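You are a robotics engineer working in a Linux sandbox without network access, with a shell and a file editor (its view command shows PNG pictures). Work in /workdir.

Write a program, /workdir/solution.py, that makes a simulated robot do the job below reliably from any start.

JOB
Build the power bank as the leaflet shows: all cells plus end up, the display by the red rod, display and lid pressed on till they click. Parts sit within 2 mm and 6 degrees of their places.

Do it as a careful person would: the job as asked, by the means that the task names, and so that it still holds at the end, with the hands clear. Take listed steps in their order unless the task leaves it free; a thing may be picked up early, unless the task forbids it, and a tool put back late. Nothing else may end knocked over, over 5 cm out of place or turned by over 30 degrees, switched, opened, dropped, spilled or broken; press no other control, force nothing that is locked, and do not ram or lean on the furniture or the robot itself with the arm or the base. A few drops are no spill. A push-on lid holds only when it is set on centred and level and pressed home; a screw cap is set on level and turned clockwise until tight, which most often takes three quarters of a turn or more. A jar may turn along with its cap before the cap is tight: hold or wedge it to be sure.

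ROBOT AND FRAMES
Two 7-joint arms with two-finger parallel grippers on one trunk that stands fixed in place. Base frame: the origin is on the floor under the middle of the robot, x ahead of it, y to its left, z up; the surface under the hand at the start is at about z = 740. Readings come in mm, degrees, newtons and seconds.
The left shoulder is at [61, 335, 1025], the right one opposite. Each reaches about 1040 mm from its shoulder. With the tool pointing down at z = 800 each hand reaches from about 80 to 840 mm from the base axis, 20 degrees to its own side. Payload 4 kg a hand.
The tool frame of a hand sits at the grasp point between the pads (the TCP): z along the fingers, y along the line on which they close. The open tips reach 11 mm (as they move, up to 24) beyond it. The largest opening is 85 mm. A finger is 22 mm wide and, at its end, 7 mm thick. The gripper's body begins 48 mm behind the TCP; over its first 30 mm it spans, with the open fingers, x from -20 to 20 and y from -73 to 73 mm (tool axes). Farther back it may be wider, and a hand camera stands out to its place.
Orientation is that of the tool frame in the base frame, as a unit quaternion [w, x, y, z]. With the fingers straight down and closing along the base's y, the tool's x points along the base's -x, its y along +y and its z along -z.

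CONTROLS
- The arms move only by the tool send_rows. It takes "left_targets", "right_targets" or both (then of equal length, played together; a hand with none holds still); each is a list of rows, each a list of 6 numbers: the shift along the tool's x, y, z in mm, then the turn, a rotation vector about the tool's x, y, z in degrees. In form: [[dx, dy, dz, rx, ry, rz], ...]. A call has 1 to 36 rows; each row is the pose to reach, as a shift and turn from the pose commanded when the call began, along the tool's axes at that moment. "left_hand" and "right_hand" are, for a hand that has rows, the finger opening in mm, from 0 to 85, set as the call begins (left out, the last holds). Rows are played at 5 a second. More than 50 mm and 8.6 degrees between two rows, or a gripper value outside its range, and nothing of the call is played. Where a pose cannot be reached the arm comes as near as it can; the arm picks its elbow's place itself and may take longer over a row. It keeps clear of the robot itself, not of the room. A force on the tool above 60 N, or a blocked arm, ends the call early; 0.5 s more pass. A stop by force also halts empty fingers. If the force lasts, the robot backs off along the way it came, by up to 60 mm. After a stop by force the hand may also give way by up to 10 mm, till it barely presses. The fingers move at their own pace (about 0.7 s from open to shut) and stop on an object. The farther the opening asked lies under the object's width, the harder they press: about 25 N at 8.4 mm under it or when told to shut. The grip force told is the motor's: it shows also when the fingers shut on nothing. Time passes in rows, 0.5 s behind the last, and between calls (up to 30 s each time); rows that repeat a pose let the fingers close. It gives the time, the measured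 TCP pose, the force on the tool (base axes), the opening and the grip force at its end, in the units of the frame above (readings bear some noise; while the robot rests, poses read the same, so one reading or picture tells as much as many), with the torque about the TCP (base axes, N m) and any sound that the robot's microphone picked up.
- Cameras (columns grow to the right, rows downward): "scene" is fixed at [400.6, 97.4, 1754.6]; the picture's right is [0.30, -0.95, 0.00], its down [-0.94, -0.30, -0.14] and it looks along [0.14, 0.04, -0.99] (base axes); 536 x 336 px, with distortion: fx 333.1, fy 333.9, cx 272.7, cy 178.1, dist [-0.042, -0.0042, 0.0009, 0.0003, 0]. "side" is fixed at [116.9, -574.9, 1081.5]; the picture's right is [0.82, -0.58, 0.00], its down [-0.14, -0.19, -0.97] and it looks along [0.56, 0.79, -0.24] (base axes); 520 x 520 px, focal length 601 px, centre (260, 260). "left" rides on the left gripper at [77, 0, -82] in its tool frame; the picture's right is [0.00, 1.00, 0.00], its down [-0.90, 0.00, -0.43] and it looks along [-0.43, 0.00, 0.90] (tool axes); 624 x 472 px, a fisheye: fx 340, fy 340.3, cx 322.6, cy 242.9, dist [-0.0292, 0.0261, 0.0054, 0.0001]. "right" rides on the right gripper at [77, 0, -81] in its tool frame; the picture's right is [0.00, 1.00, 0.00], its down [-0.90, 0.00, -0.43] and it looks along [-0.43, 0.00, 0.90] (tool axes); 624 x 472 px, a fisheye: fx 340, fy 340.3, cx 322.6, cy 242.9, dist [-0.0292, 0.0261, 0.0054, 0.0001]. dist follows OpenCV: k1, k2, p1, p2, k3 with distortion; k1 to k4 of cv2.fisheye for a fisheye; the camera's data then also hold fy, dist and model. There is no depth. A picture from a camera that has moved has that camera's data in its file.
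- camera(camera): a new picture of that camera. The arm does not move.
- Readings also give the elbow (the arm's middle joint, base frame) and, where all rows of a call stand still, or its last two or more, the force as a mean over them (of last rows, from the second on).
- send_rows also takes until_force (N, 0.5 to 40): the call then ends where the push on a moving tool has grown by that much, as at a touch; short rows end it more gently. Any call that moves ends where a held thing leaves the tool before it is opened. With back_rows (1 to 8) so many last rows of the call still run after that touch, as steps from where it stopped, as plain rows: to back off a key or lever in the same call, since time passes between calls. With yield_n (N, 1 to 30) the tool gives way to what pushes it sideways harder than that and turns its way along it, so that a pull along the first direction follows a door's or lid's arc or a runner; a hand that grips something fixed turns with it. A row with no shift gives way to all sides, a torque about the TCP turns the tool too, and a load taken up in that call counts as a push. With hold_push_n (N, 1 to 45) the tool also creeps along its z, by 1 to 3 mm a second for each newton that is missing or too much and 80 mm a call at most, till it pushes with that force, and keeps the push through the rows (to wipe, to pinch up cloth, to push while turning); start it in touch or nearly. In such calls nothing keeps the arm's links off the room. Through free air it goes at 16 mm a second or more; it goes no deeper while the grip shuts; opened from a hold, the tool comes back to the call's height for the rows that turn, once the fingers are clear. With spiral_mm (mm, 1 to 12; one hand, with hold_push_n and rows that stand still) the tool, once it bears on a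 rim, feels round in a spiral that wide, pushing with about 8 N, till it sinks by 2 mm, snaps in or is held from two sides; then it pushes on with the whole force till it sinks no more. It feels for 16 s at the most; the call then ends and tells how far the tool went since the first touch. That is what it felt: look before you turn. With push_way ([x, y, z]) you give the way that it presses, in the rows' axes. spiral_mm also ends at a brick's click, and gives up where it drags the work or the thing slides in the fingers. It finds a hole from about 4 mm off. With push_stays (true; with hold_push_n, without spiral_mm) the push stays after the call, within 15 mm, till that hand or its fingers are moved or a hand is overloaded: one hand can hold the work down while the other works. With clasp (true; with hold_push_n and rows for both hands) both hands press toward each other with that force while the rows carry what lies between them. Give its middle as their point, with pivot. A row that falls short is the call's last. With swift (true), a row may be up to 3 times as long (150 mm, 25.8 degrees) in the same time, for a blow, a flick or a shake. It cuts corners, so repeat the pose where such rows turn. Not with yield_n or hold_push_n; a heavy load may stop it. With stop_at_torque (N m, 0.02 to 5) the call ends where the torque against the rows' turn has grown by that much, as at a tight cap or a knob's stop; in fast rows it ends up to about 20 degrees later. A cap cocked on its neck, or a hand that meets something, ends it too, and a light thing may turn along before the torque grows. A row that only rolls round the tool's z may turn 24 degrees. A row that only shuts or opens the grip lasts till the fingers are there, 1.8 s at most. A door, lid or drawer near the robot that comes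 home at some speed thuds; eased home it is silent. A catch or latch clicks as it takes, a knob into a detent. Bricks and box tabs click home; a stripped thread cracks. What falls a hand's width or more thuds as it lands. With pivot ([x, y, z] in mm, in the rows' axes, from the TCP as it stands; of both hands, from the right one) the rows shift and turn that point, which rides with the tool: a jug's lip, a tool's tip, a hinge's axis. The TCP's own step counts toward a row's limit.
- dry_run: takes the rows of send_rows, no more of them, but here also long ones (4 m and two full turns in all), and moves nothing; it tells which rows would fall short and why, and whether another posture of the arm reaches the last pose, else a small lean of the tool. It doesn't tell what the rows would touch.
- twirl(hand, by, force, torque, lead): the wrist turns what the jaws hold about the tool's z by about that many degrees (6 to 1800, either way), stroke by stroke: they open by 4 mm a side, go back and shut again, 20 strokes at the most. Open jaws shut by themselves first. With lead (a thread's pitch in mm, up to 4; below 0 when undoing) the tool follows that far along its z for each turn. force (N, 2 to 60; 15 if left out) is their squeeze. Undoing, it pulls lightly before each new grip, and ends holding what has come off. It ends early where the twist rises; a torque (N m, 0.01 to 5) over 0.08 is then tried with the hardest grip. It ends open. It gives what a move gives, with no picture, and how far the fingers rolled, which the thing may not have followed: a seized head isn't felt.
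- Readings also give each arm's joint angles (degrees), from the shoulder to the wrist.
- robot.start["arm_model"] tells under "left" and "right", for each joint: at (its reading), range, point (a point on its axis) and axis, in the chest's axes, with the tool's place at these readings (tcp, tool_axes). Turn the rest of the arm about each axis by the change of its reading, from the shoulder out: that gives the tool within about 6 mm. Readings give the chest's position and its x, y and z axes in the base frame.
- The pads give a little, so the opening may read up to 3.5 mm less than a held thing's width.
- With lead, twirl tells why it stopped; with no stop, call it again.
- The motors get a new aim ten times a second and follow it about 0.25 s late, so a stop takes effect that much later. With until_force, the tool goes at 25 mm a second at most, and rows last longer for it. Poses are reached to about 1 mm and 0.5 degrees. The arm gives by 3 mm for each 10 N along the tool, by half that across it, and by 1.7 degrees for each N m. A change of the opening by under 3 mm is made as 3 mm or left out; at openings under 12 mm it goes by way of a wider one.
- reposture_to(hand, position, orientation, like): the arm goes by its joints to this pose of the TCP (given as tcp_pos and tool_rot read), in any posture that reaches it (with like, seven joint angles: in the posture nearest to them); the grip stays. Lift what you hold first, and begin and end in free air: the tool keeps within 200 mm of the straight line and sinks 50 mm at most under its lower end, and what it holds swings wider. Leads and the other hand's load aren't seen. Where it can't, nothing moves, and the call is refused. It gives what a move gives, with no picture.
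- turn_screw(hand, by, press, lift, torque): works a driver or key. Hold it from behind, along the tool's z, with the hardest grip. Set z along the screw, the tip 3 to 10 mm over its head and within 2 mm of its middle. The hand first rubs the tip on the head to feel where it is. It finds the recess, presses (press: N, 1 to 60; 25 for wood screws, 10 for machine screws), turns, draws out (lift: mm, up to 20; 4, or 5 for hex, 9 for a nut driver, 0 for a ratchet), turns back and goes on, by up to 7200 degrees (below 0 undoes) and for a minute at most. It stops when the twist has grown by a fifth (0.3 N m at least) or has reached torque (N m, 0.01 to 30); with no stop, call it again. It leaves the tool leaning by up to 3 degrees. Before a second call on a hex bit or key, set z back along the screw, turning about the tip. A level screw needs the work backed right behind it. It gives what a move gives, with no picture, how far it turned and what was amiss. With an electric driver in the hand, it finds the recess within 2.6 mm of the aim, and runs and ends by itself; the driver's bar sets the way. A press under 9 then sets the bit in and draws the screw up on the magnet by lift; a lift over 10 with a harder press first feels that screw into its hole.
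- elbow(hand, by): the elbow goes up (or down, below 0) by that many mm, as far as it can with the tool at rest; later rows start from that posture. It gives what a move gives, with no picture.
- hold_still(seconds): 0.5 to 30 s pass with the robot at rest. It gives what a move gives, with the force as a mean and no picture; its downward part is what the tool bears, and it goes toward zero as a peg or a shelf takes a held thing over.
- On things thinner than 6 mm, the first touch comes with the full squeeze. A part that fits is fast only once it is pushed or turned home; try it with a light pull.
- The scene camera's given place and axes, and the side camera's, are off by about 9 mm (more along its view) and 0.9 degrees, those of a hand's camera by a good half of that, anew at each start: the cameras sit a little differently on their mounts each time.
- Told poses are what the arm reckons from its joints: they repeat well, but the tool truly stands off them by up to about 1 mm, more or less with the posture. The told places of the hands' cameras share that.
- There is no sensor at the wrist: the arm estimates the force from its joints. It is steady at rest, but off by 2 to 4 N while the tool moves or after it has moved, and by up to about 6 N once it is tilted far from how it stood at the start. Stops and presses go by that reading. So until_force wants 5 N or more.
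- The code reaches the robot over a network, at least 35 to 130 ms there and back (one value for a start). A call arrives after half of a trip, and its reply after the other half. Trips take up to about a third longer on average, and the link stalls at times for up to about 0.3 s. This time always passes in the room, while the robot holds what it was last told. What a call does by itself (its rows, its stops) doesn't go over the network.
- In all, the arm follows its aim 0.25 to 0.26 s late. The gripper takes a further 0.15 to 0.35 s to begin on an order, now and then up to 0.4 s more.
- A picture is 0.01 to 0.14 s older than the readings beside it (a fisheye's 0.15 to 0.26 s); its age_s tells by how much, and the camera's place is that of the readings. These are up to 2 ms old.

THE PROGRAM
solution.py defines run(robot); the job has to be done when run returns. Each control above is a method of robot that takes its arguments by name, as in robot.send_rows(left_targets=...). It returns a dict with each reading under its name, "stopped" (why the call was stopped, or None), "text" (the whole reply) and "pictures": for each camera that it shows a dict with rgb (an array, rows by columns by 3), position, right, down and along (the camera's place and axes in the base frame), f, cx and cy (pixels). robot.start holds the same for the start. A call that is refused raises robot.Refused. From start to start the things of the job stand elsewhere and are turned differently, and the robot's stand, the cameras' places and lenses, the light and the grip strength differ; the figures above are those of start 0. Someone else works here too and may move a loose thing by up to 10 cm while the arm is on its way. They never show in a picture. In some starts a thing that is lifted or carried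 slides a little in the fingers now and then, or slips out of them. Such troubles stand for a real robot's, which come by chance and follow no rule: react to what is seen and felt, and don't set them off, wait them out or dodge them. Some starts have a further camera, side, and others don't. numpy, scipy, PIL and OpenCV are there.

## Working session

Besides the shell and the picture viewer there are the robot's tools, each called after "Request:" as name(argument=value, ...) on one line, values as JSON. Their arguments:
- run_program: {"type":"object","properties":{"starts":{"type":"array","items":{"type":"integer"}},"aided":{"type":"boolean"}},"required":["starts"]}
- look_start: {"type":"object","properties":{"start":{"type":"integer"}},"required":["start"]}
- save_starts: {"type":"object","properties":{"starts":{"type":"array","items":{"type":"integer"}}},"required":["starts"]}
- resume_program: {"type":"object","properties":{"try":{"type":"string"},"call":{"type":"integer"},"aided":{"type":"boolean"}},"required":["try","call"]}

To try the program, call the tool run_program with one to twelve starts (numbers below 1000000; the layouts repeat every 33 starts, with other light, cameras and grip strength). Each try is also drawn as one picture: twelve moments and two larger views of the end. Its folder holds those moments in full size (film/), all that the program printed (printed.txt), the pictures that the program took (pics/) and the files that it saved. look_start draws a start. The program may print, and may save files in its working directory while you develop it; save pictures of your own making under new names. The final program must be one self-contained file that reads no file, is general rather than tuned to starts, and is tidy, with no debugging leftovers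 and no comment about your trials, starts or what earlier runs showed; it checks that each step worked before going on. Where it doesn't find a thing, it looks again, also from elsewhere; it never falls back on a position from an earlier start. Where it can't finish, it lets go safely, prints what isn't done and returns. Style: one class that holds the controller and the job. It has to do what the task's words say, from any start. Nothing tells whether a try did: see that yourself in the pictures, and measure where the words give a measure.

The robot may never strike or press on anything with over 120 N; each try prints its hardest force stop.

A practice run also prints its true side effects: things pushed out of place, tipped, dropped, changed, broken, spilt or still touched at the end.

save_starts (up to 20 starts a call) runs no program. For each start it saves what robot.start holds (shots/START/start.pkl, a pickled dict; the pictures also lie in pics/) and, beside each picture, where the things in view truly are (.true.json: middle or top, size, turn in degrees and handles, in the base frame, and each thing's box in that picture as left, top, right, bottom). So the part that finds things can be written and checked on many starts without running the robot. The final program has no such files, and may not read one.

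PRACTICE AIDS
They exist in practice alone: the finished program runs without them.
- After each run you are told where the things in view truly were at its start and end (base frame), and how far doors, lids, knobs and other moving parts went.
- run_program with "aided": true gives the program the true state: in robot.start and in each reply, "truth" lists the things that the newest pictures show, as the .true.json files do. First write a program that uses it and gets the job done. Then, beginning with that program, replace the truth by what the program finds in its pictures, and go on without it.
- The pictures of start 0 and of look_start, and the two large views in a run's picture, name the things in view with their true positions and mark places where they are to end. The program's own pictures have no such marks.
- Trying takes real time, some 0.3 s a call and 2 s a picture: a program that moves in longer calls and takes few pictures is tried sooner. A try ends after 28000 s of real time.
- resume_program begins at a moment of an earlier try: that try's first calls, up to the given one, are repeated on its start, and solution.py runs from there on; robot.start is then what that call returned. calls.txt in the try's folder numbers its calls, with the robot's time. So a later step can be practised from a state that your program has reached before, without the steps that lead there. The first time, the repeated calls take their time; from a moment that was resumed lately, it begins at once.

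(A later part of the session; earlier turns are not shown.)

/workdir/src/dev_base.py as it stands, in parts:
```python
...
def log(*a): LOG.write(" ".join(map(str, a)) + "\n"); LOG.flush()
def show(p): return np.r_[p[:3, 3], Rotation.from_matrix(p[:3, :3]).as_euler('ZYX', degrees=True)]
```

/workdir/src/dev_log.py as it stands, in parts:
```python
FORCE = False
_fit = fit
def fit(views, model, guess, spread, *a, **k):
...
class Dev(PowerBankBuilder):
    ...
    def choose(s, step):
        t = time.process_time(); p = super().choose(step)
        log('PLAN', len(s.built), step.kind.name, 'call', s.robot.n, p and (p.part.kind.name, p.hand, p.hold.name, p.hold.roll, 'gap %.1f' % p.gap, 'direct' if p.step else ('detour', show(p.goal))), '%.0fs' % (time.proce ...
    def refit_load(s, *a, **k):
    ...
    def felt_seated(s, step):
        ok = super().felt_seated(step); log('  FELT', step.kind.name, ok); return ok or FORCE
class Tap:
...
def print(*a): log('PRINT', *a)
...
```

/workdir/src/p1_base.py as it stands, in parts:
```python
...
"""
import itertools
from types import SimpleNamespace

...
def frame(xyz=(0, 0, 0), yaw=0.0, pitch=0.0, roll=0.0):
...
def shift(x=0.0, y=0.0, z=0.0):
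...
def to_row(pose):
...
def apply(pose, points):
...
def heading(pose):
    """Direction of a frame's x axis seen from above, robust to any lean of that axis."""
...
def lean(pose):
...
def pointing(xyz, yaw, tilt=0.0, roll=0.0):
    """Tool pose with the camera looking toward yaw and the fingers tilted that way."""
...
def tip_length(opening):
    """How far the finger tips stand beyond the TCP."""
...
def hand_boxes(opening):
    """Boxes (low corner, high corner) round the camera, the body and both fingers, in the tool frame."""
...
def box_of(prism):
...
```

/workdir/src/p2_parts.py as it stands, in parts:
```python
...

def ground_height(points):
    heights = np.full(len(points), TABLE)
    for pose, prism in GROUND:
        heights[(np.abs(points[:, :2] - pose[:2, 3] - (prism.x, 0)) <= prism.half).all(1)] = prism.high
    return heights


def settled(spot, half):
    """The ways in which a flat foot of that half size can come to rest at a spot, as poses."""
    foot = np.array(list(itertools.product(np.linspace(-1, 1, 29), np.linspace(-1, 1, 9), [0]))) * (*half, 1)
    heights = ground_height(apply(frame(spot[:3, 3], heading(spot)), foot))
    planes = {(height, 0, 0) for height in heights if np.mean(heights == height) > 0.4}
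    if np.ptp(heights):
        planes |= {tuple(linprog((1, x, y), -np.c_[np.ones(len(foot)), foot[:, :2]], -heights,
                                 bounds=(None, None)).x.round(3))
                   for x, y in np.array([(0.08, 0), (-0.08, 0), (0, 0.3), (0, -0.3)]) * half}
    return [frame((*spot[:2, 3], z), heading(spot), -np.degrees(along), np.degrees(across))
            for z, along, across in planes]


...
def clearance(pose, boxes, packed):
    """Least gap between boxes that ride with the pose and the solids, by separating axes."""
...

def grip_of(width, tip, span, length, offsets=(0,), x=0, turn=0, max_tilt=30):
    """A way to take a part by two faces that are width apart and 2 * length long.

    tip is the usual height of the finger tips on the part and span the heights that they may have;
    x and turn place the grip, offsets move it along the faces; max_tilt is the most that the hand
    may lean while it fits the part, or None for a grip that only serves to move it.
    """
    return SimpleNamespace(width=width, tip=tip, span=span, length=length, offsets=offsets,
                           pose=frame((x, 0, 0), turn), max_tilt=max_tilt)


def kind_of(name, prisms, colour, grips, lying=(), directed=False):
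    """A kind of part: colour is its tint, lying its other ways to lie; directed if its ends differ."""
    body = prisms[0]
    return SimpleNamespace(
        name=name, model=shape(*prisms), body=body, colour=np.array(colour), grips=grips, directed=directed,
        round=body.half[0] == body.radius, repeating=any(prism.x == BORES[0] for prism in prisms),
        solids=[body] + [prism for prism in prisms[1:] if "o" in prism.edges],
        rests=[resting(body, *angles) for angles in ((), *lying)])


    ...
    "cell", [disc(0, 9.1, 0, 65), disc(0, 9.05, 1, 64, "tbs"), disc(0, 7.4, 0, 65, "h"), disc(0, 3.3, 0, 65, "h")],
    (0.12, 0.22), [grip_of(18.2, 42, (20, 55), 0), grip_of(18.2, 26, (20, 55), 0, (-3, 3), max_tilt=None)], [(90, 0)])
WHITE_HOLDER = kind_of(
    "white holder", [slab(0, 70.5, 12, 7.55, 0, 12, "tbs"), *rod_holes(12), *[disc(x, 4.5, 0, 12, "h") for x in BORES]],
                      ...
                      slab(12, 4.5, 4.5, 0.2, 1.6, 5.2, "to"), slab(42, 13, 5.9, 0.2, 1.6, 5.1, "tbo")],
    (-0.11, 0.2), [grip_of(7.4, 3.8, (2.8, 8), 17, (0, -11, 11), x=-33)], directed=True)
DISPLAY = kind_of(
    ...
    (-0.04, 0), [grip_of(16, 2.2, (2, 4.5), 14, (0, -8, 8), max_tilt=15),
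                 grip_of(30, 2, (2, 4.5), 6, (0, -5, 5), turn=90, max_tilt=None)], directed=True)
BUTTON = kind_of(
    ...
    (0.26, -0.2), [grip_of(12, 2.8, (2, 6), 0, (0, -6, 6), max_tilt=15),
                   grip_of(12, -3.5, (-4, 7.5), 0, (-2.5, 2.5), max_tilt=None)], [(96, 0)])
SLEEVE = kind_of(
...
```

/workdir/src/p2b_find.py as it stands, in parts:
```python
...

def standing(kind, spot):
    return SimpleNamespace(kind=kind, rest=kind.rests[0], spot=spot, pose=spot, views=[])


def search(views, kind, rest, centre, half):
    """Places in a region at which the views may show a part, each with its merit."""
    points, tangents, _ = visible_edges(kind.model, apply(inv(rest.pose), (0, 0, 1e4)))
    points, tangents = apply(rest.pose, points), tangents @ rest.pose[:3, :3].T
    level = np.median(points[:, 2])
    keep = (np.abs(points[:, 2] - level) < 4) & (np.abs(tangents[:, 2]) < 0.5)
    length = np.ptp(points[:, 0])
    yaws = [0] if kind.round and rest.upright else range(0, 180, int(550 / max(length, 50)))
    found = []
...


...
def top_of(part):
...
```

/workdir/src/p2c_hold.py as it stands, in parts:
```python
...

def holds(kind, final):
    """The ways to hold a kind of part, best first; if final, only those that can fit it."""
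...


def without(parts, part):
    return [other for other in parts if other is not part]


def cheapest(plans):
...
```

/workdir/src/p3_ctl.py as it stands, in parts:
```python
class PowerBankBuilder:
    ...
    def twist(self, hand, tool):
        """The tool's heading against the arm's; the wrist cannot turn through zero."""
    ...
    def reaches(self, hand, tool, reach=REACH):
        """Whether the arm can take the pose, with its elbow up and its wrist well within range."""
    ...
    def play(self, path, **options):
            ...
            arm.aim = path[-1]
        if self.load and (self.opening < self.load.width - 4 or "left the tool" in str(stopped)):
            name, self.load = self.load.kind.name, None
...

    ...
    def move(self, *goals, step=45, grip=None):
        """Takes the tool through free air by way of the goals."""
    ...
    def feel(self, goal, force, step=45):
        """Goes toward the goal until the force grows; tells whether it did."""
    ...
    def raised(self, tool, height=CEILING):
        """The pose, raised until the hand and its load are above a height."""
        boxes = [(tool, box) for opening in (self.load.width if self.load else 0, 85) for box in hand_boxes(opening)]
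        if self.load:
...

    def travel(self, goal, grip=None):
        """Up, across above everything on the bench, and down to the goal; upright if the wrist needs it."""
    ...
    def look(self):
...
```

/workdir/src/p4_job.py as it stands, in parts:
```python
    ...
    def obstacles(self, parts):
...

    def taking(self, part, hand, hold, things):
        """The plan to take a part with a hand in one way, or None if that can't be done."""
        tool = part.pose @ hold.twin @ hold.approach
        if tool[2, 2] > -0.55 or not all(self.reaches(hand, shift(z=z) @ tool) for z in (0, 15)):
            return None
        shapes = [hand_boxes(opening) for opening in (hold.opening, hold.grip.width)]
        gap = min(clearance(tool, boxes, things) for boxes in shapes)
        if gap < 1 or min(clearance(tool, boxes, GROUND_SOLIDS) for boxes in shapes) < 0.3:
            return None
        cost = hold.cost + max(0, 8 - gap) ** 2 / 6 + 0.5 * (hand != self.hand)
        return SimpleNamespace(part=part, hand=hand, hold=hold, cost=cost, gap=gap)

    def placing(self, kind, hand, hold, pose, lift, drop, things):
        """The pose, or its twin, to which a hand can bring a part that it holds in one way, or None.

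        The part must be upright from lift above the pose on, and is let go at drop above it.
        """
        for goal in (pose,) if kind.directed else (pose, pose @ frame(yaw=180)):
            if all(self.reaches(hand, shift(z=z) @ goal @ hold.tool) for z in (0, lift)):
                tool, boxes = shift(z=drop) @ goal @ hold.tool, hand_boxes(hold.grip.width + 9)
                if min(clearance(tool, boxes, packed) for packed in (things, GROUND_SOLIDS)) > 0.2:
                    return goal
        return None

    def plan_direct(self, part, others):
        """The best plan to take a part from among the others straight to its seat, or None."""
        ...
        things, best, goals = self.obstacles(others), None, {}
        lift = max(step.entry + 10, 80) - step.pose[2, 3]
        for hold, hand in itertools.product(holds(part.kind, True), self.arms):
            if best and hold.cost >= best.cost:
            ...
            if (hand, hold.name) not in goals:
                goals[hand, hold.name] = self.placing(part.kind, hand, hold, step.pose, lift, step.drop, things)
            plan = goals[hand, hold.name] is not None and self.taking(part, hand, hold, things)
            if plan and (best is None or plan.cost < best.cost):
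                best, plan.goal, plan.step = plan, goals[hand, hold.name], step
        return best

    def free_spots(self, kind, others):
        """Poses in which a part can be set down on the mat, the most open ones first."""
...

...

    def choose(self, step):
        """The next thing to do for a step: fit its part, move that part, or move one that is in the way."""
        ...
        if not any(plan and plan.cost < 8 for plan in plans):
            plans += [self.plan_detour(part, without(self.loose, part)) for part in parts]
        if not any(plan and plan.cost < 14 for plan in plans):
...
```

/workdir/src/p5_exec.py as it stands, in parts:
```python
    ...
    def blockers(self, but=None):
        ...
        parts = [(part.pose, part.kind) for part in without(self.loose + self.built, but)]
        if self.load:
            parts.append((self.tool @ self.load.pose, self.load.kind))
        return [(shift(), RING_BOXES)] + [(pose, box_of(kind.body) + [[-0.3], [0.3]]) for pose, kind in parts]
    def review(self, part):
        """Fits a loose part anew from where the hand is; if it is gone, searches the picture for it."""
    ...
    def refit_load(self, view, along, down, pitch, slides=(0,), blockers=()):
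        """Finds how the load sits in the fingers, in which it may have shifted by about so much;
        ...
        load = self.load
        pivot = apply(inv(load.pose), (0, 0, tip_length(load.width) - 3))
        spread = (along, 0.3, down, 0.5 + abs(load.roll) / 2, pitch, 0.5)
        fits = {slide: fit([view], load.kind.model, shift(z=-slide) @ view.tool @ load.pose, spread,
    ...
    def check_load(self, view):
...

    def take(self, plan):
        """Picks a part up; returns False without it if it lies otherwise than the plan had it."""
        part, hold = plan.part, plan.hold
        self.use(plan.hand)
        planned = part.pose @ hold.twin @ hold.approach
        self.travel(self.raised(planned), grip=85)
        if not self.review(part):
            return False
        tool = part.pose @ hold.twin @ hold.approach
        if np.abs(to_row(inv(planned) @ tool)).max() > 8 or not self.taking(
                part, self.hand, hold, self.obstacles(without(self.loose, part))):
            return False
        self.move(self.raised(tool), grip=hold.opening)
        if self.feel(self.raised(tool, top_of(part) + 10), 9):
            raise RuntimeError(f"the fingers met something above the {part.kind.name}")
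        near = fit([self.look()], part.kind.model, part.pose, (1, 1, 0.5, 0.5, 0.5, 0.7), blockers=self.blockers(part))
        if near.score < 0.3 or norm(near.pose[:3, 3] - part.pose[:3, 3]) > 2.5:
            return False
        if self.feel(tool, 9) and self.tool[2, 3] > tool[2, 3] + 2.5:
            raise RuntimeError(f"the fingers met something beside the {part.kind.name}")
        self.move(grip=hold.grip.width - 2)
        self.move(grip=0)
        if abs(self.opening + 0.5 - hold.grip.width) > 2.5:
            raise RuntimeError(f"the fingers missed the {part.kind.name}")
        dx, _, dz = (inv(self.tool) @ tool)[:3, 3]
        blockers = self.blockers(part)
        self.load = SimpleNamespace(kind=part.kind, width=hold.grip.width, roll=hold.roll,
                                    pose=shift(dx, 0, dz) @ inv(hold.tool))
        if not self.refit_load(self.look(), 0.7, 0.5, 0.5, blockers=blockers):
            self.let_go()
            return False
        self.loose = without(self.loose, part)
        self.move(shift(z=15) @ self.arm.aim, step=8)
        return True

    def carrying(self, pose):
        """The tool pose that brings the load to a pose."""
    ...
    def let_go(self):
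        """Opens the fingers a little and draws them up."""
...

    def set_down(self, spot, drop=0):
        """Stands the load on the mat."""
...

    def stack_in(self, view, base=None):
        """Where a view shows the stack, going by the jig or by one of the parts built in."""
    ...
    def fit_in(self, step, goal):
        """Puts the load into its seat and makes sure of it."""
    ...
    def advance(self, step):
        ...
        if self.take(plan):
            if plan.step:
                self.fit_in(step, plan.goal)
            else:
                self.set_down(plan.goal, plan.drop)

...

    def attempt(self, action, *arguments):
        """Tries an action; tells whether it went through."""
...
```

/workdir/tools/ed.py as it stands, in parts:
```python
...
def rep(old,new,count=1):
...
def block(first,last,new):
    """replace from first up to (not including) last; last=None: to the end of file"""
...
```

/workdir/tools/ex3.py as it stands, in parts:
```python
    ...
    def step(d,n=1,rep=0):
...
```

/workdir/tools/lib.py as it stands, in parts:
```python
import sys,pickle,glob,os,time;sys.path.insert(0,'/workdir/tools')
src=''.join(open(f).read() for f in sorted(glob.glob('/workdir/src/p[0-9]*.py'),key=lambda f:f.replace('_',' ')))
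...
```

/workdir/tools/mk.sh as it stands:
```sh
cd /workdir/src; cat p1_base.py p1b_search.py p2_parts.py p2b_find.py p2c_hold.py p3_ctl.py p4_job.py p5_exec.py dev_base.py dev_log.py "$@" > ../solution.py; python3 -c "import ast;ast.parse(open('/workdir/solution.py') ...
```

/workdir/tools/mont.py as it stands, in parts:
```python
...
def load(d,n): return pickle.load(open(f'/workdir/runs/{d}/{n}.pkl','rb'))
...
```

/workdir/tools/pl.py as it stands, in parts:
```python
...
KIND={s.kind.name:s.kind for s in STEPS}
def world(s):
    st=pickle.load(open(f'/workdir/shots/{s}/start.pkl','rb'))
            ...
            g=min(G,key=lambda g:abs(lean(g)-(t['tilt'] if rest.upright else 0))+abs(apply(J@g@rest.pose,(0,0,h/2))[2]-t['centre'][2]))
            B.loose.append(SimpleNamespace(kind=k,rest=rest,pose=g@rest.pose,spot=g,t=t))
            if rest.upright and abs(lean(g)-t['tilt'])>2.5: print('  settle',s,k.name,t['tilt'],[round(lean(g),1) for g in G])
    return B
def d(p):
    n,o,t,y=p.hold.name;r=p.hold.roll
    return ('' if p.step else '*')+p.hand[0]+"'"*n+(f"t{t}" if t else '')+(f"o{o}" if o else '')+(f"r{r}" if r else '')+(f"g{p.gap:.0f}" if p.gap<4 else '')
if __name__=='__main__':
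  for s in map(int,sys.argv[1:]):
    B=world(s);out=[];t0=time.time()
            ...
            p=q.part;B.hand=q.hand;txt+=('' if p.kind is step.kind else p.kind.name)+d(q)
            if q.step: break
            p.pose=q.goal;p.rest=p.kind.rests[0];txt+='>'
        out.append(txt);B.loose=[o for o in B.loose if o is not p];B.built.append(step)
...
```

View /workdir/view/a.png

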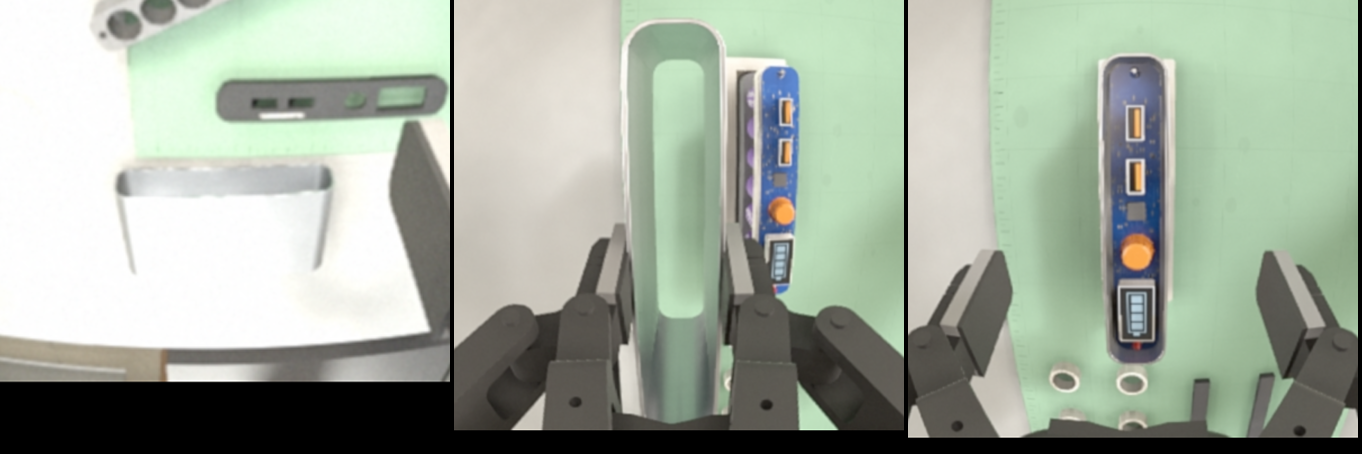

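```bash
cd /workdir/tools; export OMP_NUM_THREADS=1 OPENBLAS_NUM_THREADS=1; cat > /tmp/e4.py <<'EOF'
import sys; sys.path.insert(0,'/workdir/tools')
from ed import *
rep('''def ground_height(points):
    heights = np.full(len(points), TABLE)
    for pose, prism in GROUND:
        heights[(np.abs(points[:, :2] - pose[:2, 3] - (prism.x, 0)) <= prism.half).all(1)] = prism.high
    return heights
''','''def ground_under(spot, half):
    """Points all over a foot of that half size, and the ground's height under them at a spot."""
    foot = np.array(list(itertools.product(np.linspace(-1, 1, 29), np.linspace(-1, 1, 9), [0]))) * (*half, 1)
    points, heights = apply(frame(spot[:3, 3], heading(spot)), foot), np.full(len(foot), TABLE)
    for pose, prism in GROUND:
        heights[(np.abs(points[:, :2] - pose[:2, 3] - (prism.x, 0)) <= prism.half).all(1)] = prism.high
    return foot, heights
''')
block('''    foot = np.array(list(itertools.product(np.linspace(-1, 1, 29), np.linspace(-1, 1, 9), [0]))) * (*half, 1)
    heights = ground_height''','    planes = {','''    foot, heights = ground_under(spot, half)
''')
block('def grip_of(','def kind_of(','''def grip_of(width, tip, span, length, offsets=(0,), x=0, turn=0, tilts=(0, 15, 30, 45, 60), max_tilt=30):
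    """A way to take a part by two faces that are width apart and 2 * length long.

    tip is the usual height of the finger tips on the part and span the heights that they may have;
    x and turn place the grip, offsets move it along the faces and tilts lean the hand; max_tilt is
    the most that the hand may lean while it fits the part, below 0 for a grip that only moves it.
    """
    return SimpleNamespace(width=width, tip=tip, span=span, length=length, offsets=offsets,
                           pose=frame((x, 0, 0), turn), tilts=tilts, max_tilt=max_tilt)


''')
rep('''(0.12, 0.22), [grip_of(18.2, 42, (20, 55), 0), grip_of(18.2, 26, (20, 55), 0, (-3, 3), max_tilt=None)], [(90, 0)])''',
    '''(0.12, 0.22), [grip_of(18.2, 42, (20, 55), 0),
                   grip_of(18.2, 26, (20, 55), 0, (-3, 3), tilts=(45, 60, 90), max_tilt=-1)], [(90, 0)])''')
rep('''grip_of(12, -3.5, (-4, 7.5), 0, (-2.5, 2.5), max_tilt=None)], [(96, 0)])''',
    '''grip_of(12, -3.5, (-4, 7.5), 0, (-2.5, 2.5), tilts=(45,), max_tilt=-1),
                   grip_of(12, 2.8, (2, 6), 0, (-4, 4), tilts=(90,), max_tilt=-1)], [(96, 0)])''')
rep('max_tilt=None','max_tilt=-1',2)
block('def holds(','def without(','''PAD = np.array(list(itertools.product(np.arange(-11, 11.1, 0.5), [0], np.arange(-30, 0.1, 0.5))))


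def holds(kind, final):
    """The ways to hold a kind of part by its outside, best first; if final, only those that can fit it.

    tool is the tool's pose on the part while it is carried, approach its pose as the fingers shut
    and lead the pose from which it comes; twin turns the part into a pose that looks the same.
    """
    ways = []
    for number, grip in enumerate(kind.grips):
        rolls = (0,) if final else (0, -4, 4, -8, 8, -14, 14)
        for offset, tilt in itertools.product(grip.offsets, range(-90, 91, 15)):
            if abs(tilt) not in grip.tilts or (final and abs(tilt) > grip.max_tilt):
                continue
            height = grip.tip + 11 * abs(np.sin(np.radians(tilt)))
            pad = apply(pointing((offset, 0, height), 0, tilt), PAD)
            lowest = pad[np.abs(pad[:, 0]) < grip.length + 0.3, 2].min(initial=np.inf)
            fingers = pointing((0, 0, 0), 0, tilt) @ shift(z=-tip_length(grip.width))
            for roll, opening in itertools.product(rolls, (grip.width + 14, grip.width + 8)):
                rise = max(0, grip.span[0] - grip.tip + (opening / 2 + 7) * abs(np.sin(np.radians(roll))))
                cost = ((tilt / 15) ** 2 + max(tilt, 0) / 10 + abs(offset) / 9 + abs(roll) * 1.2 + number
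                        + (opening < grip.width + 10))
                for yaw in range(0, 360, 15 if kind.round else 180) if lowest + rise <= grip.span[1] else ():
                    tips = grip.pose @ frame(yaw=yaw * kind.directed) @ shift(offset, 0, height + rise)
                    approach = tips @ frame(roll=roll) @ fingers
                    ways.append(SimpleNamespace(
                        name=(number, offset, tilt, yaw * kind.directed), cost=cost, width=grip.width,
                        opening=opening, roll=roll, drop=max(0, 0.8 - grip.tip), swings=False,
                        tool=tips @ frame(roll=roll / 2 * (kind.body.high < 30)) @ fingers,
                        approach=approach, lead=approach, twin=frame(yaw=0 if kind.directed else yaw)))
    return sorted(ways, key=lambda way: way.cost)


def wall_holds():
    """The ways to pinch a lying sleeve's upper wall through an open end.

    The hand comes in on a slant, and the sleeve swings into line with the fingers as it is lifted.
    """
    ways = []
    for slant, offset, yaw, end in itertools.product((40, 45, 50), (0, -25, 25), (0, 180), (0, 180)):
        wall, fingers = shift(offset, 13.85, 80), pointing((0, 0, -5), yaw) @ shift(z=-tip_length(8))
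        approach = wall @ frame(roll=-slant) @ fingers
        ways.append(SimpleNamespace(
            name=(slant, offset, yaw), cost=slant / 5 + abs(offset) / 9, width=1.5, opening=22, roll=0, drop=0,
            swings=True, tool=wall @ fingers, approach=approach, lead=shift(z=22) @ approach,
            twin=frame((0, 0, 44), pitch=end) @ shift(z=-44)))
    return ways


''')
block('def standing(','def search(','''def placed(kind, rest, spot):
    return SimpleNamespace(kind=kind, rest=rest, spot=spot, pose=spot @ rest.pose, views=[])


''')
block('    def taking(','    def plan_direct(','''    def taking(self, part, hand, hold, things):
        """The plan to take a part with a hand in one way, or None if that can't be done."""
        tool, lead = (part.pose @ hold.twin @ pose for pose in (hold.approach, hold.lead))
        if tool[2, 2] > -0.55 or not all(self.reaches(hand, pose) for pose in (tool, shift(z=15) @ lead)):
            return None
        hands = (lead, hand_boxes(hold.opening)), (tool, hand_boxes(hold.width))
        gap = min(clearance(*boxes, things) for boxes in hands)
        if gap < 1 or min(clearance(*boxes, GROUND_SOLIDS) for boxes in hands) < 0.3:
            return None
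        cost = hold.cost + max(0, 8 - gap) ** 2 / 6 + 0.5 * (hand != self.hand)
        return SimpleNamespace(part=part, hand=hand, hold=hold, cost=cost)

    def placing(self, kind, hand, hold, pose, lift, things):
        """The pose, or its twin, to which a hand can bring a part that it holds in one way, or None.

        The part must be upright from lift above the pose on.
        """
        for goal in (pose,) if kind.directed else (pose, pose @ frame(yaw=180)):
            tool = goal @ hold.tool
            if tool[2, 2] < -0.45 and all(self.reaches(hand, shift(z=z) @ tool) for z in (0, lift)):
                if min(clearance(tool, hand_boxes(hold.width + 9), packed) for packed in (things, GROUND_SOLIDS)) > 0.2:
                    return goal
        return None

''')
rep('''        lift = max(step.entry + 10, 80) - step.pose[2, 3]
        for hold''','''        release = shift(z=step.drop) @ step.pose
        lift = max(step.entry + 10, 80) - release[2, 3]
        for hold''')
rep("hold, step.pose, lift, step.drop, things)","hold, release, lift, things)")
rep("best, plan.goal, plan.step = plan, goals[hand, hold.name], step","best, plan.goal, plan.moved = plan, shift(z=-step.drop) @ goals[hand, hold.name], None")
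block('    def free_spots(','    def choose(','''    def free_spots(self, kind, rest, others):
        """Spots at which a part can be set down on the mat, the most open ones first."""
        things, box = self.obstacles(others), box_of(kind.body)
        spots = [frame((x, y, MAT), yaw) for y in (100, -72, 65, 135, 30, -30) for x in (0, -90, 90, -180, -260)
                 for yaw in range(0, 360 if kind.directed or not rest.upright else 180, 45)]
        gaps = [min(clearance(spot @ rest.pose, box[None], things), 60) for spot in spots]
        return [spot for gap, spot in sorted(zip(gaps, spots), key=lambda pair: -pair[0] // 15)
                if gap > 15 and (ground_under(spot, rest.foot + 10)[1] == MAT).all()]

    def plan_detour(self, part, others, behind=None, lying=False):
        """The best plan to stand a part, or else to lay it, where it can be taken anew; or None.

        If another part is behind it, that one must be free to take afterwards.
        """
        kind, things, plans = part.kind, self.obstacles(others), []
        rest, bystanders = part.rest if lying else kind.rests[0], without(others, behind)
        ways = wall_holds() if kind is SLEEVE and not part.rest.upright else holds(kind, False)
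        takings = (self.taking(part, hand, hold, things) for hold, hand in itertools.product(ways, self.arms))
        takings = sorted(itertools.islice(filter(None, takings), 40), key=lambda plan: plan.cost)
        for spot in self.free_spots(kind, rest, others) if takings else ():
            for plan in takings:
                pose = spot @ rest.pose @ plan.hold.twin if lying else shift(z=plan.hold.drop) @ spot
                goal = self.placing(kind, plan.hand, plan.hold, pose, 15, things)
                if goal is not None:
                    moved = placed(kind, rest, spot)
                    onward = [(self.plan_detour if lying else self.plan_direct)(moved, bystanders)]
                    if behind and onward[0]:
                        onward.append(self.plan_for(behind, bystanders + [moved]))
                    if all(onward):
                        cost = plan.cost + sum(later.cost for later in onward) + 7
                        plans.append(SimpleNamespace(**{**vars(plan), "cost": cost}, goal=goal, moved=moved))
                    break
            if len(plans) == (2 if lying else 6):
                break
        return cheapest(plans)

    def plan_for(self, part, others):
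        """The best plan for a part that leaves the others where they are, or None."""
        plan = self.plan_direct(part, others)
        if not plan or plan.cost > 8:
            plan = cheapest([plan, self.plan_detour(part, others)])
        if not plan and part.kind.round and not part.rest.upright:
            plan = self.plan_detour(part, others, lying=True)
        return plan

''')
rep("plans += [self.plan_detour(part, without(self.loose, part)) for part in parts]","plans = [self.plan_for(part, without(self.loose, part)) for part in parts]")
block('''    def take(self, plan):''','    def carrying(','''    def take(self, plan):
        """Picks a part up; returns False without it if it lies otherwise than the plan had it."""
        part, hold, name = plan.part, plan.hold, plan.part.kind.name
        self.use(plan.hand)
        planned = part.pose @ hold.twin @ hold.lead
        self.travel(self.raised(planned @ shift(z=-80 * (lean(planned) > 35))), grip=85)
        if not self.review(part):
            return False
        lead, tool = (part.pose @ hold.twin @ pose for pose in (hold.lead, hold.approach))
        if np.abs(to_row(inv(planned) @ lead)).max() > 8 or not self.taking(
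                part, self.hand, hold, self.obstacles(without(self.loose, part))):
            return False
        self.move(self.raised(lead), grip=hold.opening)
        if self.feel(self.raised(lead, top_of(part) + 10), 9):
            raise RuntimeError(f"the fingers met something above the {name}")
        near = fit([self.look()], part.kind.model, part.pose, (1, 1, 0.5, 0.5, 0.5, 0.7), blockers=self.blockers(part))
        if near.score < 0.3 or norm(near.pose[:3, 3] - part.pose[:3, 3]) > 2.5:
            return False
        for goal in (lead, tool) if hold.swings else (tool,):
            if self.feel(goal, 9) and norm(self.tool[:3, 3] - goal[:3, 3]) > 2.5:
                raise RuntimeError(f"the fingers met something beside the {name}")
        self.move(grip=max(hold.width - 2, 0))
        self.move(grip=0)
        if not -3 < self.opening - hold.width < (15 if hold.swings else 2):
            raise RuntimeError(f"the fingers missed the {name}")
        dx, _, dz = (inv(self.tool) @ tool)[:3, 3]
        blockers = self.blockers(part)
        self.load = SimpleNamespace(kind=part.kind, hold=hold, pose=shift(dx, 0, dz) @ inv(hold.tool))
        if not (hold.swings or self.refit_load(self.look(), 0.7, 0.5, 0.5, blockers=blockers)):
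            self.let_go()
            return False
        self.loose = without(self.loose, part)
        self.move(shift(z=70 if hold.swings else 15) @ self.arm.aim, step=4 if hold.swings else 8)
        return True

''')
block('''    def set_down(''','    def stack_in(','''    def set_down(self, goal, moved):
        """Lets go of the load at a goal on the mat, where it comes to rest as the moved part."""
        self.travel(self.raised(self.carrying(goal)))
        self.check_load(self.look())
        self.move(self.raised(self.carrying(goal)))
        self.feel(self.carrying(shift(z=10) @ goal), 9)
        self.feel(self.carrying(shift(z=-1) @ goal), 6, 2)
        self.let_go()
        self.loose.append(moved)

''')
rep('''            if plan.step:
                self.fit_in(step, plan.goal)
            else:
                self.set_down(plan.goal, plan.drop)''','''            if plan.moved:
                self.set_down(plan.goal, plan.moved)
            else:
                self.fit_in(step, plan.goal)''')
block('''        if self.load:
            load, things''','    def attempt(','''        if not self.load:
            return self.let_go()
        kind, hold, things = self.load.kind, self.load.hold, self.obstacles(self.loose)
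        for spot in self.free_spots(kind, kind.rests[0], self.loose):
            goal = self.placing(kind, self.hand, hold, shift(z=hold.drop) @ spot, 15, things)
            if goal is not None:
                return self.set_down(goal, placed(kind, kind.rests[0], spot))
        raise RuntimeError(f"there is no room for the {kind.name}")

''')
rep("self.opening < self.load.width - 4","self.opening < self.load.hold.width - 4")
rep("(self.load.width if self.load else 0, 85)","(self.load.hold.width if self.load else 0, 85)")
rep("tip_length(load.width) - 3","tip_length(load.hold.width) - 3")
rep("abs(load.roll)","abs(load.hold.roll)")
rep(""", 'gap %.1f' % p.gap, 'direct' if p.step else ('detour', show(p.goal)))""",""", 'cost %.1f' % p.cost, ('detour', show(p.goal)) if p.moved else 'direct')""")
s=open('pl.py').read()
s=s.replace("SimpleNamespace(kind=k,rest=rest,pose=g@rest.pose,spot=g,t=t)","SimpleNamespace(kind=k,rest=rest,pose=g@frame(yaw=FLIP*(not rest.upright))@rest.pose,spot=g@frame(yaw=FLIP*(not rest.upright)),t=t,views=[])")
s=s.replace("def world(s):","FLIP=int(os.environ.get('FLIP',0))\ndef world(s):")
a=s.index("def d(p):");b=s.index("if __name__")
s=s[:a]+'''def d(p):
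    if p.hold.swings: return '*'+p.hand[0]+str(p.hold.name)
    n,o,t,y=p.hold.name;r=p.hold.roll
    return ('*' if p.moved else '')+p.hand[0]+"'"*n+(f"t{t}" if t else '')+(f"o{o}" if o else '')+(f"r{r}" if r else '')
'''+s[b:]
s=s.replace("if q.step: break","if not q.moved: break").replace("p.pose=q.goal;p.rest=p.kind.rests[0];","vars(p).update(vars(q.moved));")
open('pl.py','w').write(s)
EOF
python3 /tmp/e4.py; python3 pl.py 1 2 4 8 29 32 & FLIP=180 python3 pl.py 1 2 4 29 32 | sed 's/^/F/'; wait
```

```text
1 r sleeve*l>l | l l l l l *rt-60>l | l l *rt-30>l l l l 6s
2 r l | l l l l l *lt-45>l | l l r r *lr-4>l l 2s
4 l lt-15o18 | l l l l l *lt-45>l | l l rt-15 l l l 2s
8 r l | l l l l l r | l rt-30 r ro-6 *l(45, 0, 180)>l l 1s
29 rt-15o18 l | l l l l l *lt-45>l | l rt-30o11 *r>lt-15 lt-15 lt-15 l 2s
32 l l | l l l l l *lt-45>l | lt-15o18 l rt-15 NONE:button l l 3s
F1 r sleeve*l>l | l l l l l *lt-45>l | l l *rt-30>l l l l 7s
F2 r l | l l l l l *lt-45>l | l l r r *lr-4>l l 2s
F4 l lt-15o18 | l l l l l *lt-45>l | l l rt-15 l l l 2s
F29 rt-15o18 l | l l l l l *lt-45>l | l rt-30o11 *r>lt-15 lt-15 lt-15 l 2s
F32 l l | l l l l l *lt-45>l | lt-15o18 l rt-15 NONE:button l l 3s
```

```bash
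cd /workdir/tools; export OMP_NUM_THREADS=1 OPENBLAS_NUM_THREADS=1; cat > /tmp/v.py <<'EOF'
import sys; sys.path.insert(0,'/workdir/tools')
from pl import *
for s,K in ((32,BUTTON),):
    B=world(s);p=[p for p in B.loose if p.kind is K][0];print(s,show(p.spot),show(p.pose),p.rest.foot)
    n=[i for i,st in enumerate(STEPS) if st.kind is K][0];B.built=STEPS[:n];B.loose=[q for q in B.loose if any(q.kind is st.kind for st in STEPS[n:])]
    things=B.obstacles(without(B.loose,p))
    for q in (p,placed(K,K.rests[1],frame((0,100,MAT),270))):
      for h in holds(K,False):
        tool=q.pose@h.twin@h.approach
        if h.roll or tool[2,2]>-.55 or abs(tool[2,1])>.3: continue
        w=apply(tool,(0,0,-WRIST));g=min(clearance(tool,hand_boxes(o),GROUND_SOLIDS) for o in (h.opening,h.width));t=min(clearance(tool,hand_boxes(o),things) for o in (h.opening,h.width))
        if abs(tool[2,1])<.1: print(h.name,h.opening,int(heading(h.twin)),'span %.0f'%norm(w-B.arms['right'].shoulder),'tw %.0f'%B.twist('right',tool),B.reaches('right',tool),'ground %.1f things %.1f'%(g,t))
EOF
python3 /tmp/v.py | head -70
```

```text
32 [351.  148.  -16.5  94.    0.    0. ] [351.36 142.79  -9.44 -86.    84.   180.  ] [4.05 6.  ]
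(0, -6, -45, 0) 26 180 span 953 tw 170 False ground -22.3 things 37.0
(1, -2.5, -45, 0) 26 180 span 947 tw 170 False ground -18.2 things 37.4
(1, 2.5, -45, 0) 26 180 span 947 tw 170 False ground -13.2 things 37.3
(0, -6, -45, 0) 20 180 span 953 tw 170 False ground -22.3 things 37.7
(1, -2.5, -45, 0) 20 180 span 947 tw 170 False ground -18.2 things 38.1
(1, 2.5, -45, 0) 20 180 span 947 tw 170 False ground -13.2 things 38.1
(0, 6, 45, 0) 26 0 span 953 tw 350 False ground -11.2 things 37.0
(1, -2.5, 45, 0) 26 0 span 947 tw 350 False ground -5.2 things 37.3
(1, 2.5, 45, 0) 26 0 span 947 tw 350 False ground -10.1 things 37.4
(0, 6, 45, 0) 20 0 span 953 tw 350 False ground -8.6 things 37.7
(1, -2.5, 45, 0) 20 0 span 947 tw 350 False ground -5.3 things 38.1
(1, 2.5, 45, 0) 20 0 span 947 tw 350 False ground -7.7 things 38.1
(0, -6, -60, 0) 26 180 span 890 tw 169 False ground -11.1 things 41.4
(0, -6, -60, 0) 20 180 span 890 tw 169 False ground -8.2 things 41.4
(0, 6, 60, 0) 26 0 span 890 tw 349 False ground -11.1 things 41.4
(0, 6, 60, 0) 20 0 span 890 tw 349 False ground -8.2 things 41.4
(2, -4, -90, 0) 26 180 span 735 tw 167 False ground -5.0 things 73.7
(2, -4, -90, 0) 20 180 span 735 tw 167 False ground -5.3 things 73.7
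(2, 4, 90, 0) 26 0 span 735 tw 347 False ground -5.0 things 73.7
(2, 4, 90, 0) 20 0 span 735 tw 347 False ground -5.3 things 73.7
(0, -6, -45, 0) 26 180 span 666 tw 301 True ground -22.3 things -35.4
(1, -2.5, -45, 0) 26 180 span 669 tw 302 True ground -18.2 things -37.4
(1, 2.5, -45, 0) 26 180 span 668 tw 302 True ground -13.2 things -33.8
(0, -6, -45, 0) 20 180 span 666 tw 301 True ground -22.3 things -35.4
(1, -2.5, -45, 0) 20 180 span 669 tw 302 True ground -18.2 things -37.4
(1, 2.5, -45, 0) 20 180 span 668 tw 302 True ground -13.2 things -33.8
(0, 6, 45, 0) 26 0 span 666 tw 121 True ground -8.6 things -35.4
(1, -2.5, 45, 0) 26 0 span 668 tw 122 True ground 0.6 things -33.8
(1, 2.5, 45, 0) 26 0 span 669 tw 122 True ground -4.4 things -37.4
(0, 6, 45, 0) 20 0 span 666 tw 121 True ground -8.6 things -35.4
(1, -2.5, 45, 0) 20 0 span 668 tw 122 True ground 0.6 things -33.8
(1, 2.5, 45, 0) 20 0 span 669 tw 122 True ground -4.4 things -37.4
(0, -6, -60, 0) 26 180 span 697 tw 306 True ground -6.7 things -30.4
(0, -6, -60, 0) 20 180 span 697 tw 306 True ground -6.7 things -30.4
(0, 6, 60, 0) 26 0 span 697 tw 126 True ground -6.7 things -30.4
(0, 6, 60, 0) 20 0 span 697 tw 126 True ground -6.7 things -30.4
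(2, -4, -90, 0) 26 180 span 802 tw 315 False ground 0.5 things -10.4
(2, -4, -90, 0) 20 180 span 802 tw 315 False ground 0.5 things -10.4
(2, 4, 90, 0) 26 0 span 802 tw 135 False ground 0.5 things 25.6
(2, 4, 90, 0) 20 0 span 802 tw 135 False ground 0.5 things 25.6
```

```bash
cd /workdir/tools; export OMP_NUM_THREADS=1 OPENBLAS_NUM_THREADS=1; cat > /tmp/e5.py <<'EOF'
import sys; sys.path.insert(0,'/workdir/tools')
from ed import *
rep("offsets=(0,), x=0, turn=0, tilts","offsets=(0,), pose=shift(), tilts")
rep("x and turn place the grip","pose places the grip")
rep("pose=frame((x, 0, 0), turn), tilts","pose=pose, tilts")
rep("(0, -11, 11), x=-33)","(0, -11, 11), shift(x=-33))")
rep("(0, -5, 5), turn=90,","(0, -5, 5), frame(yaw=90),")
rep("grip_of(12, 2.8, (2, 6), 0, (-4, 4), tilts=(90,), max_tilt=-1)], [(96, 0)])","grip_of(10.5, -4, (-6, 0), 0, (0, -6, 6), frame((0, 0, 5.25), roll=90), (0,), -1)], [(96, 0)])")
rep("def taking(self, part, hand, hold, things):","def taking(self, part, hand, hold, things, margin=1):")
rep("if gap < 1 or min(clearance(*boxes, GROUND_SOLIDS) for boxes in hands) < 0.3:","if gap < margin or min(clearance(*boxes, GROUND_SOLIDS) for boxes in hands) < margin - 0.7:")
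rep("hold, self.obstacles(without(self.loose, part))):","hold, self.obstacles(without(self.loose, part)), 0.3):")
EOF
python3 /tmp/e5.py; python3 pl.py 32 $(seq 0 2 30) & python3 pl.py $(seq 1 2 31); wait
```

```text
1 r sleeve*l>l | l l l l l *rt-60>l | l l *rt-30>l l l l 10s
3 r lo-36 | l l l l l l | l l r r l l 1s
32 l l | l l l l l *lt-45>l | lt-15o18 l rt-15 *l''o6r8>*l't45o-2.5>l l l 16s
0 r l | l l l l l l | l l *lt-30>l l l l 1s
5 rt-15o18 sleeve*l>l | l l l l l lt-15 | l lt-15o11 *r't-15>l l l l 8s
2 r l | l l l l l *lt-45>l | l l r r *lr-4>l l 3s
7 rt-15 l | l l l l l lt-15 | l lt-15 *rt-15>lt-15 rt-15 l l 1s
9 rt-15o18 l | l l l l l l | lt-15o18 lt-15 *l't-30>l l l l 1s
11 r l | l l l l l l | l lt-15 r rt-15 l l 1s
4 l lt-15o18 | l l l l l *lt-45>l | l l rt-15 l l l 3s
6 r l | l l l l l l | l l r lt-15 l l 1s
13 r lo-36 | l l l r r r | l *rt-45o11r8>l rt-15 r lt-15 l 2s
15 r l | l l l l r r | l l ro8 r lt-15 l 1s
8 r l | l l l l l r | l rt-30 r ro-6 *l(45, 0, 180)>l l 2s
17 r lo-18 | l l l l l r | l l *rt-15>l r l l 1s
10 r l | l l l l l l | l *lt-45>l *rt-15>l r l l 2s
19 r l | l l l l l l | l l *rt-30>l l l l 1s
21 r l | l l l l l l | l l r l l l 1s
23 r l | l l l l r r | l l ro8 lt-15 l l 1s
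12 rt-15o18 lt-15o18 | l l l l l l | l *lo-11r-8>l *l't-30>l l *lr-4>l l 2s
25 r l | l l l l l l | l l *rt-15>l r l l 1s
14 r l | l l l l l r | l lt-30 r rt-15 l l 1s
27 rt-15 l | l l l l l l | l l rt-15 l l l 1s
16 r l | l l l l l r | l l r r l l 1s
18 l l | l l l l l l | l rt-30 *l't-15>l l lt-15 l 1s
20 r l | l l l l l l | l l r r l l 1s
29 rt-15o18 l | l l l l l *lt-45>l | l rt-30o11 *r>lt-15 lt-15 lt-15 l 2s
22 r lt-15 | l l l lt-15 r r | l lt-30 *r't-15>l lt-15 lt-15 l 1s
31 rt-15o18 l | l l l l l l | l l *r't-15>l l *lt-15r-4>l l 1s
24 rt-15 *lt-15o36>l | l l l l lt-15 lt-15 | l lt-15 *rt-15>lt-15 lt-15 l l 2s
26 rt-15o18 l | l l l l l l | l rt-30 *rt-15o8>l l *lr-8>l l 1s
28 rt-15o18 l | l l l l l l | l lt-30 *lt-45o8>l rt-15 l l 1s
30 r lo36 | l l l l l l | l *rt-15>l r l l l 1s
```

```bash
cd /workdir/tools; export OMP_NUM_THREADS=1 OPENBLAS_NUM_THREADS=1; cat > /tmp/e6.py <<'EOF'
import sys; sys.path.insert(0,'/workdir/tools')
from ed import *
block('    def plan_detour(','    def plan_for(','''    def plan_detour(self, part, others, behind=None, lying=False):
        """The best plan to stand a part, or else to lay it, where it can be taken anew; or None.

        If another part is behind it, that one must be free to take afterwards.
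        """
        kind, things, plans = part.kind, self.obstacles(others), []
        rest, bystanders = part.rest if lying else kind.rests[0], without(others, behind)
        ways = wall_holds() if kind is SLEEVE and not part.rest.upright else holds(kind, False)
        takings = (self.taking(part, hand, hold, things) for hold, hand in itertools.product(ways, self.arms))
        takings = sorted(itertools.islice(filter(None, takings), 60), key=lambda plan: plan.cost)
        places = [placed(kind, rest, spot) for spot in self.free_spots(kind, rest, others)] if takings else []

        @functools.cache
        def onward_cost(number):
            onward = [(self.plan_detour if lying else self.plan_direct)(places[number], bystanders)]
            if behind and onward[0]:
                onward.append(self.plan_for(behind, bystanders + [places[number]]))
            return sum(plan.cost if plan else np.inf for plan in onward)

        for plan, (number, moved) in itertools.product(takings, enumerate(places)):
            pose = moved.pose @ plan.hold.twin if lying else shift(z=plan.hold.drop) @ moved.pose
            goal = self.placing(kind, plan.hand, plan.hold, pose, 15, things)
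            if goal is not None and onward_cost(number) < np.inf:
                cost = plan.cost + onward_cost(number) + 7
                plans.append(SimpleNamespace(**{**vars(plan), "cost": cost}, goal=goal, moved=moved))
            if len(plans) == (3 if lying else 12):
                break
        return cheapest(plans)

''')
rep("import itertools\n","import functools\nimport itertools\n")
rep("cost = hold.cost + max(0, 8 - gap) ** 2 / 6 + 0.5 * (hand != self.hand)","cost = hold.cost + max(0, 8 - gap) ** 2 / 6 + (lean(tool) / 20) ** 2 + 0.5 * (hand != self.hand)")
rep("cost = ((tilt / 15) ** 2 + max(tilt, 0) / 10","cost = ((tilt / 22) ** 2 + max(tilt, 0) / 10")
EOF
python3 /tmp/e6.py; python3 pl.py 32 0 2 4 8 10 12 18 22 24 26 28 30 & python3 pl.py 1 5 7 9 13 17 19 29 31; wait
```

```text
1 r sleeve*l>l | l l l l l *rt-60>l | l l *rt-15>l l l l 9s
32 l l | l l l l l *lt-45>l | lt-15o18 l rt-15 *r''o6r4>*r't45o-2.5>l l l 13s
0 r l | l l l l l l | l l *r't-15>l l l l 1s
2 r l | l l l l l *lt-45>l | l l r r *lr-4>l l 3s
4 l lt-15o18 | l l l l l *lt-45>l | l l rt-15 l l l 2s
5 rt-15o18 sleeve*l>l | l l l l l lt-15 | l lt-15o11 *r't-15>l l l l 13s
8 r l | l l l l l r | l rt-30 r ro-6 *l(50, 0, 0)>l l 2s
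7 rt-15 l | l l l l l lt-15 | l lt-15 *rt-15>l rt-15 l l 1s
9 rt-15o18 l | l l l l l l | lt-15o18 lt-15 *r't-15>l l l l 1s
10 r l | l l l l l l | l *lt-45>l *rt-15>l r l l 2s
13 r lo-36 | l l l r r r | l *rt-15r14>l rt-15 r lt-15 l 2s
17 r lo-18 | l l l l l r | l l *rt-15>l r l l 1s
19 r l | l l l l l l | l l *rt-15>l l l l 1s
12 rt-15o18 lt-15o18 | l l l l l l | l *lo-11r-8>l *r't-15>l l *lr-4>l l 3s
18 l l | l l l l l l | l rt-30 *rt-15>l l lt-15 l 2s
29 rt-15o18 l | l l l l l *lt-45>l | l rt-30o11 *r>l lt-15 lt-15 l 2s
31 rt-15o18 l | l l l l l l | l l *r't-15>l l *lt-15r-4>l l 1s
22 r lt-15 | l l l lt-15 r r | l lt-30 *r't-15>l lt-15 lt-15 l 2s
24 rt-15 *lt-15o36>l | l l l l lt-15 lt-15 | l lt-15 *rt-15>l lt-15 l l 2s
26 rt-15o18 l | l l l l l l | l rt-30 *rt-15>l l *lr-8>l l 1s
28 rt-15o18 l | l l l l l l | l lt-30 *rt-15>l rt-15 l l 1s
30 r lo36 | l l l l l l | l *rt-15>l r l l l 1s
```

```bash
cd /workdir/tools; sed -i 's/^FORCE = False/FORCE = True/' ../src/dev_log.py; python3 - <<'EOF'
import sys; sys.path.insert(0,'/workdir/tools')
from ed import *
rep("ok = super().felt_seated(step); log('  FELT', step.kind.name, ok); return ok or FORCE","ok = super().felt_seated(step); log('  FELT', step.kind.name, ok); return ok or (FORCE and not step.clicks)")
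EOF
bash mk.sh; cat k.sh
```

```text
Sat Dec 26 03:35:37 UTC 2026
# key lines of a run: k.sh 019_start0 [from-pattern] [to-pattern]
grep -E "^(PLAN|PRINT|STOCK|CAL|Traceback|[A-Za-z]*Error)|STOP|LOWER|SEATED.*False|FELT.*False|UNSEEN|REVIEW.*False|SHORT|snap|thud|HEARD" /workdir/runs/$1/log.txt | grep -v "LOWER.*(-1, 0, 0) True" | cut -c1-${2:-190}
```

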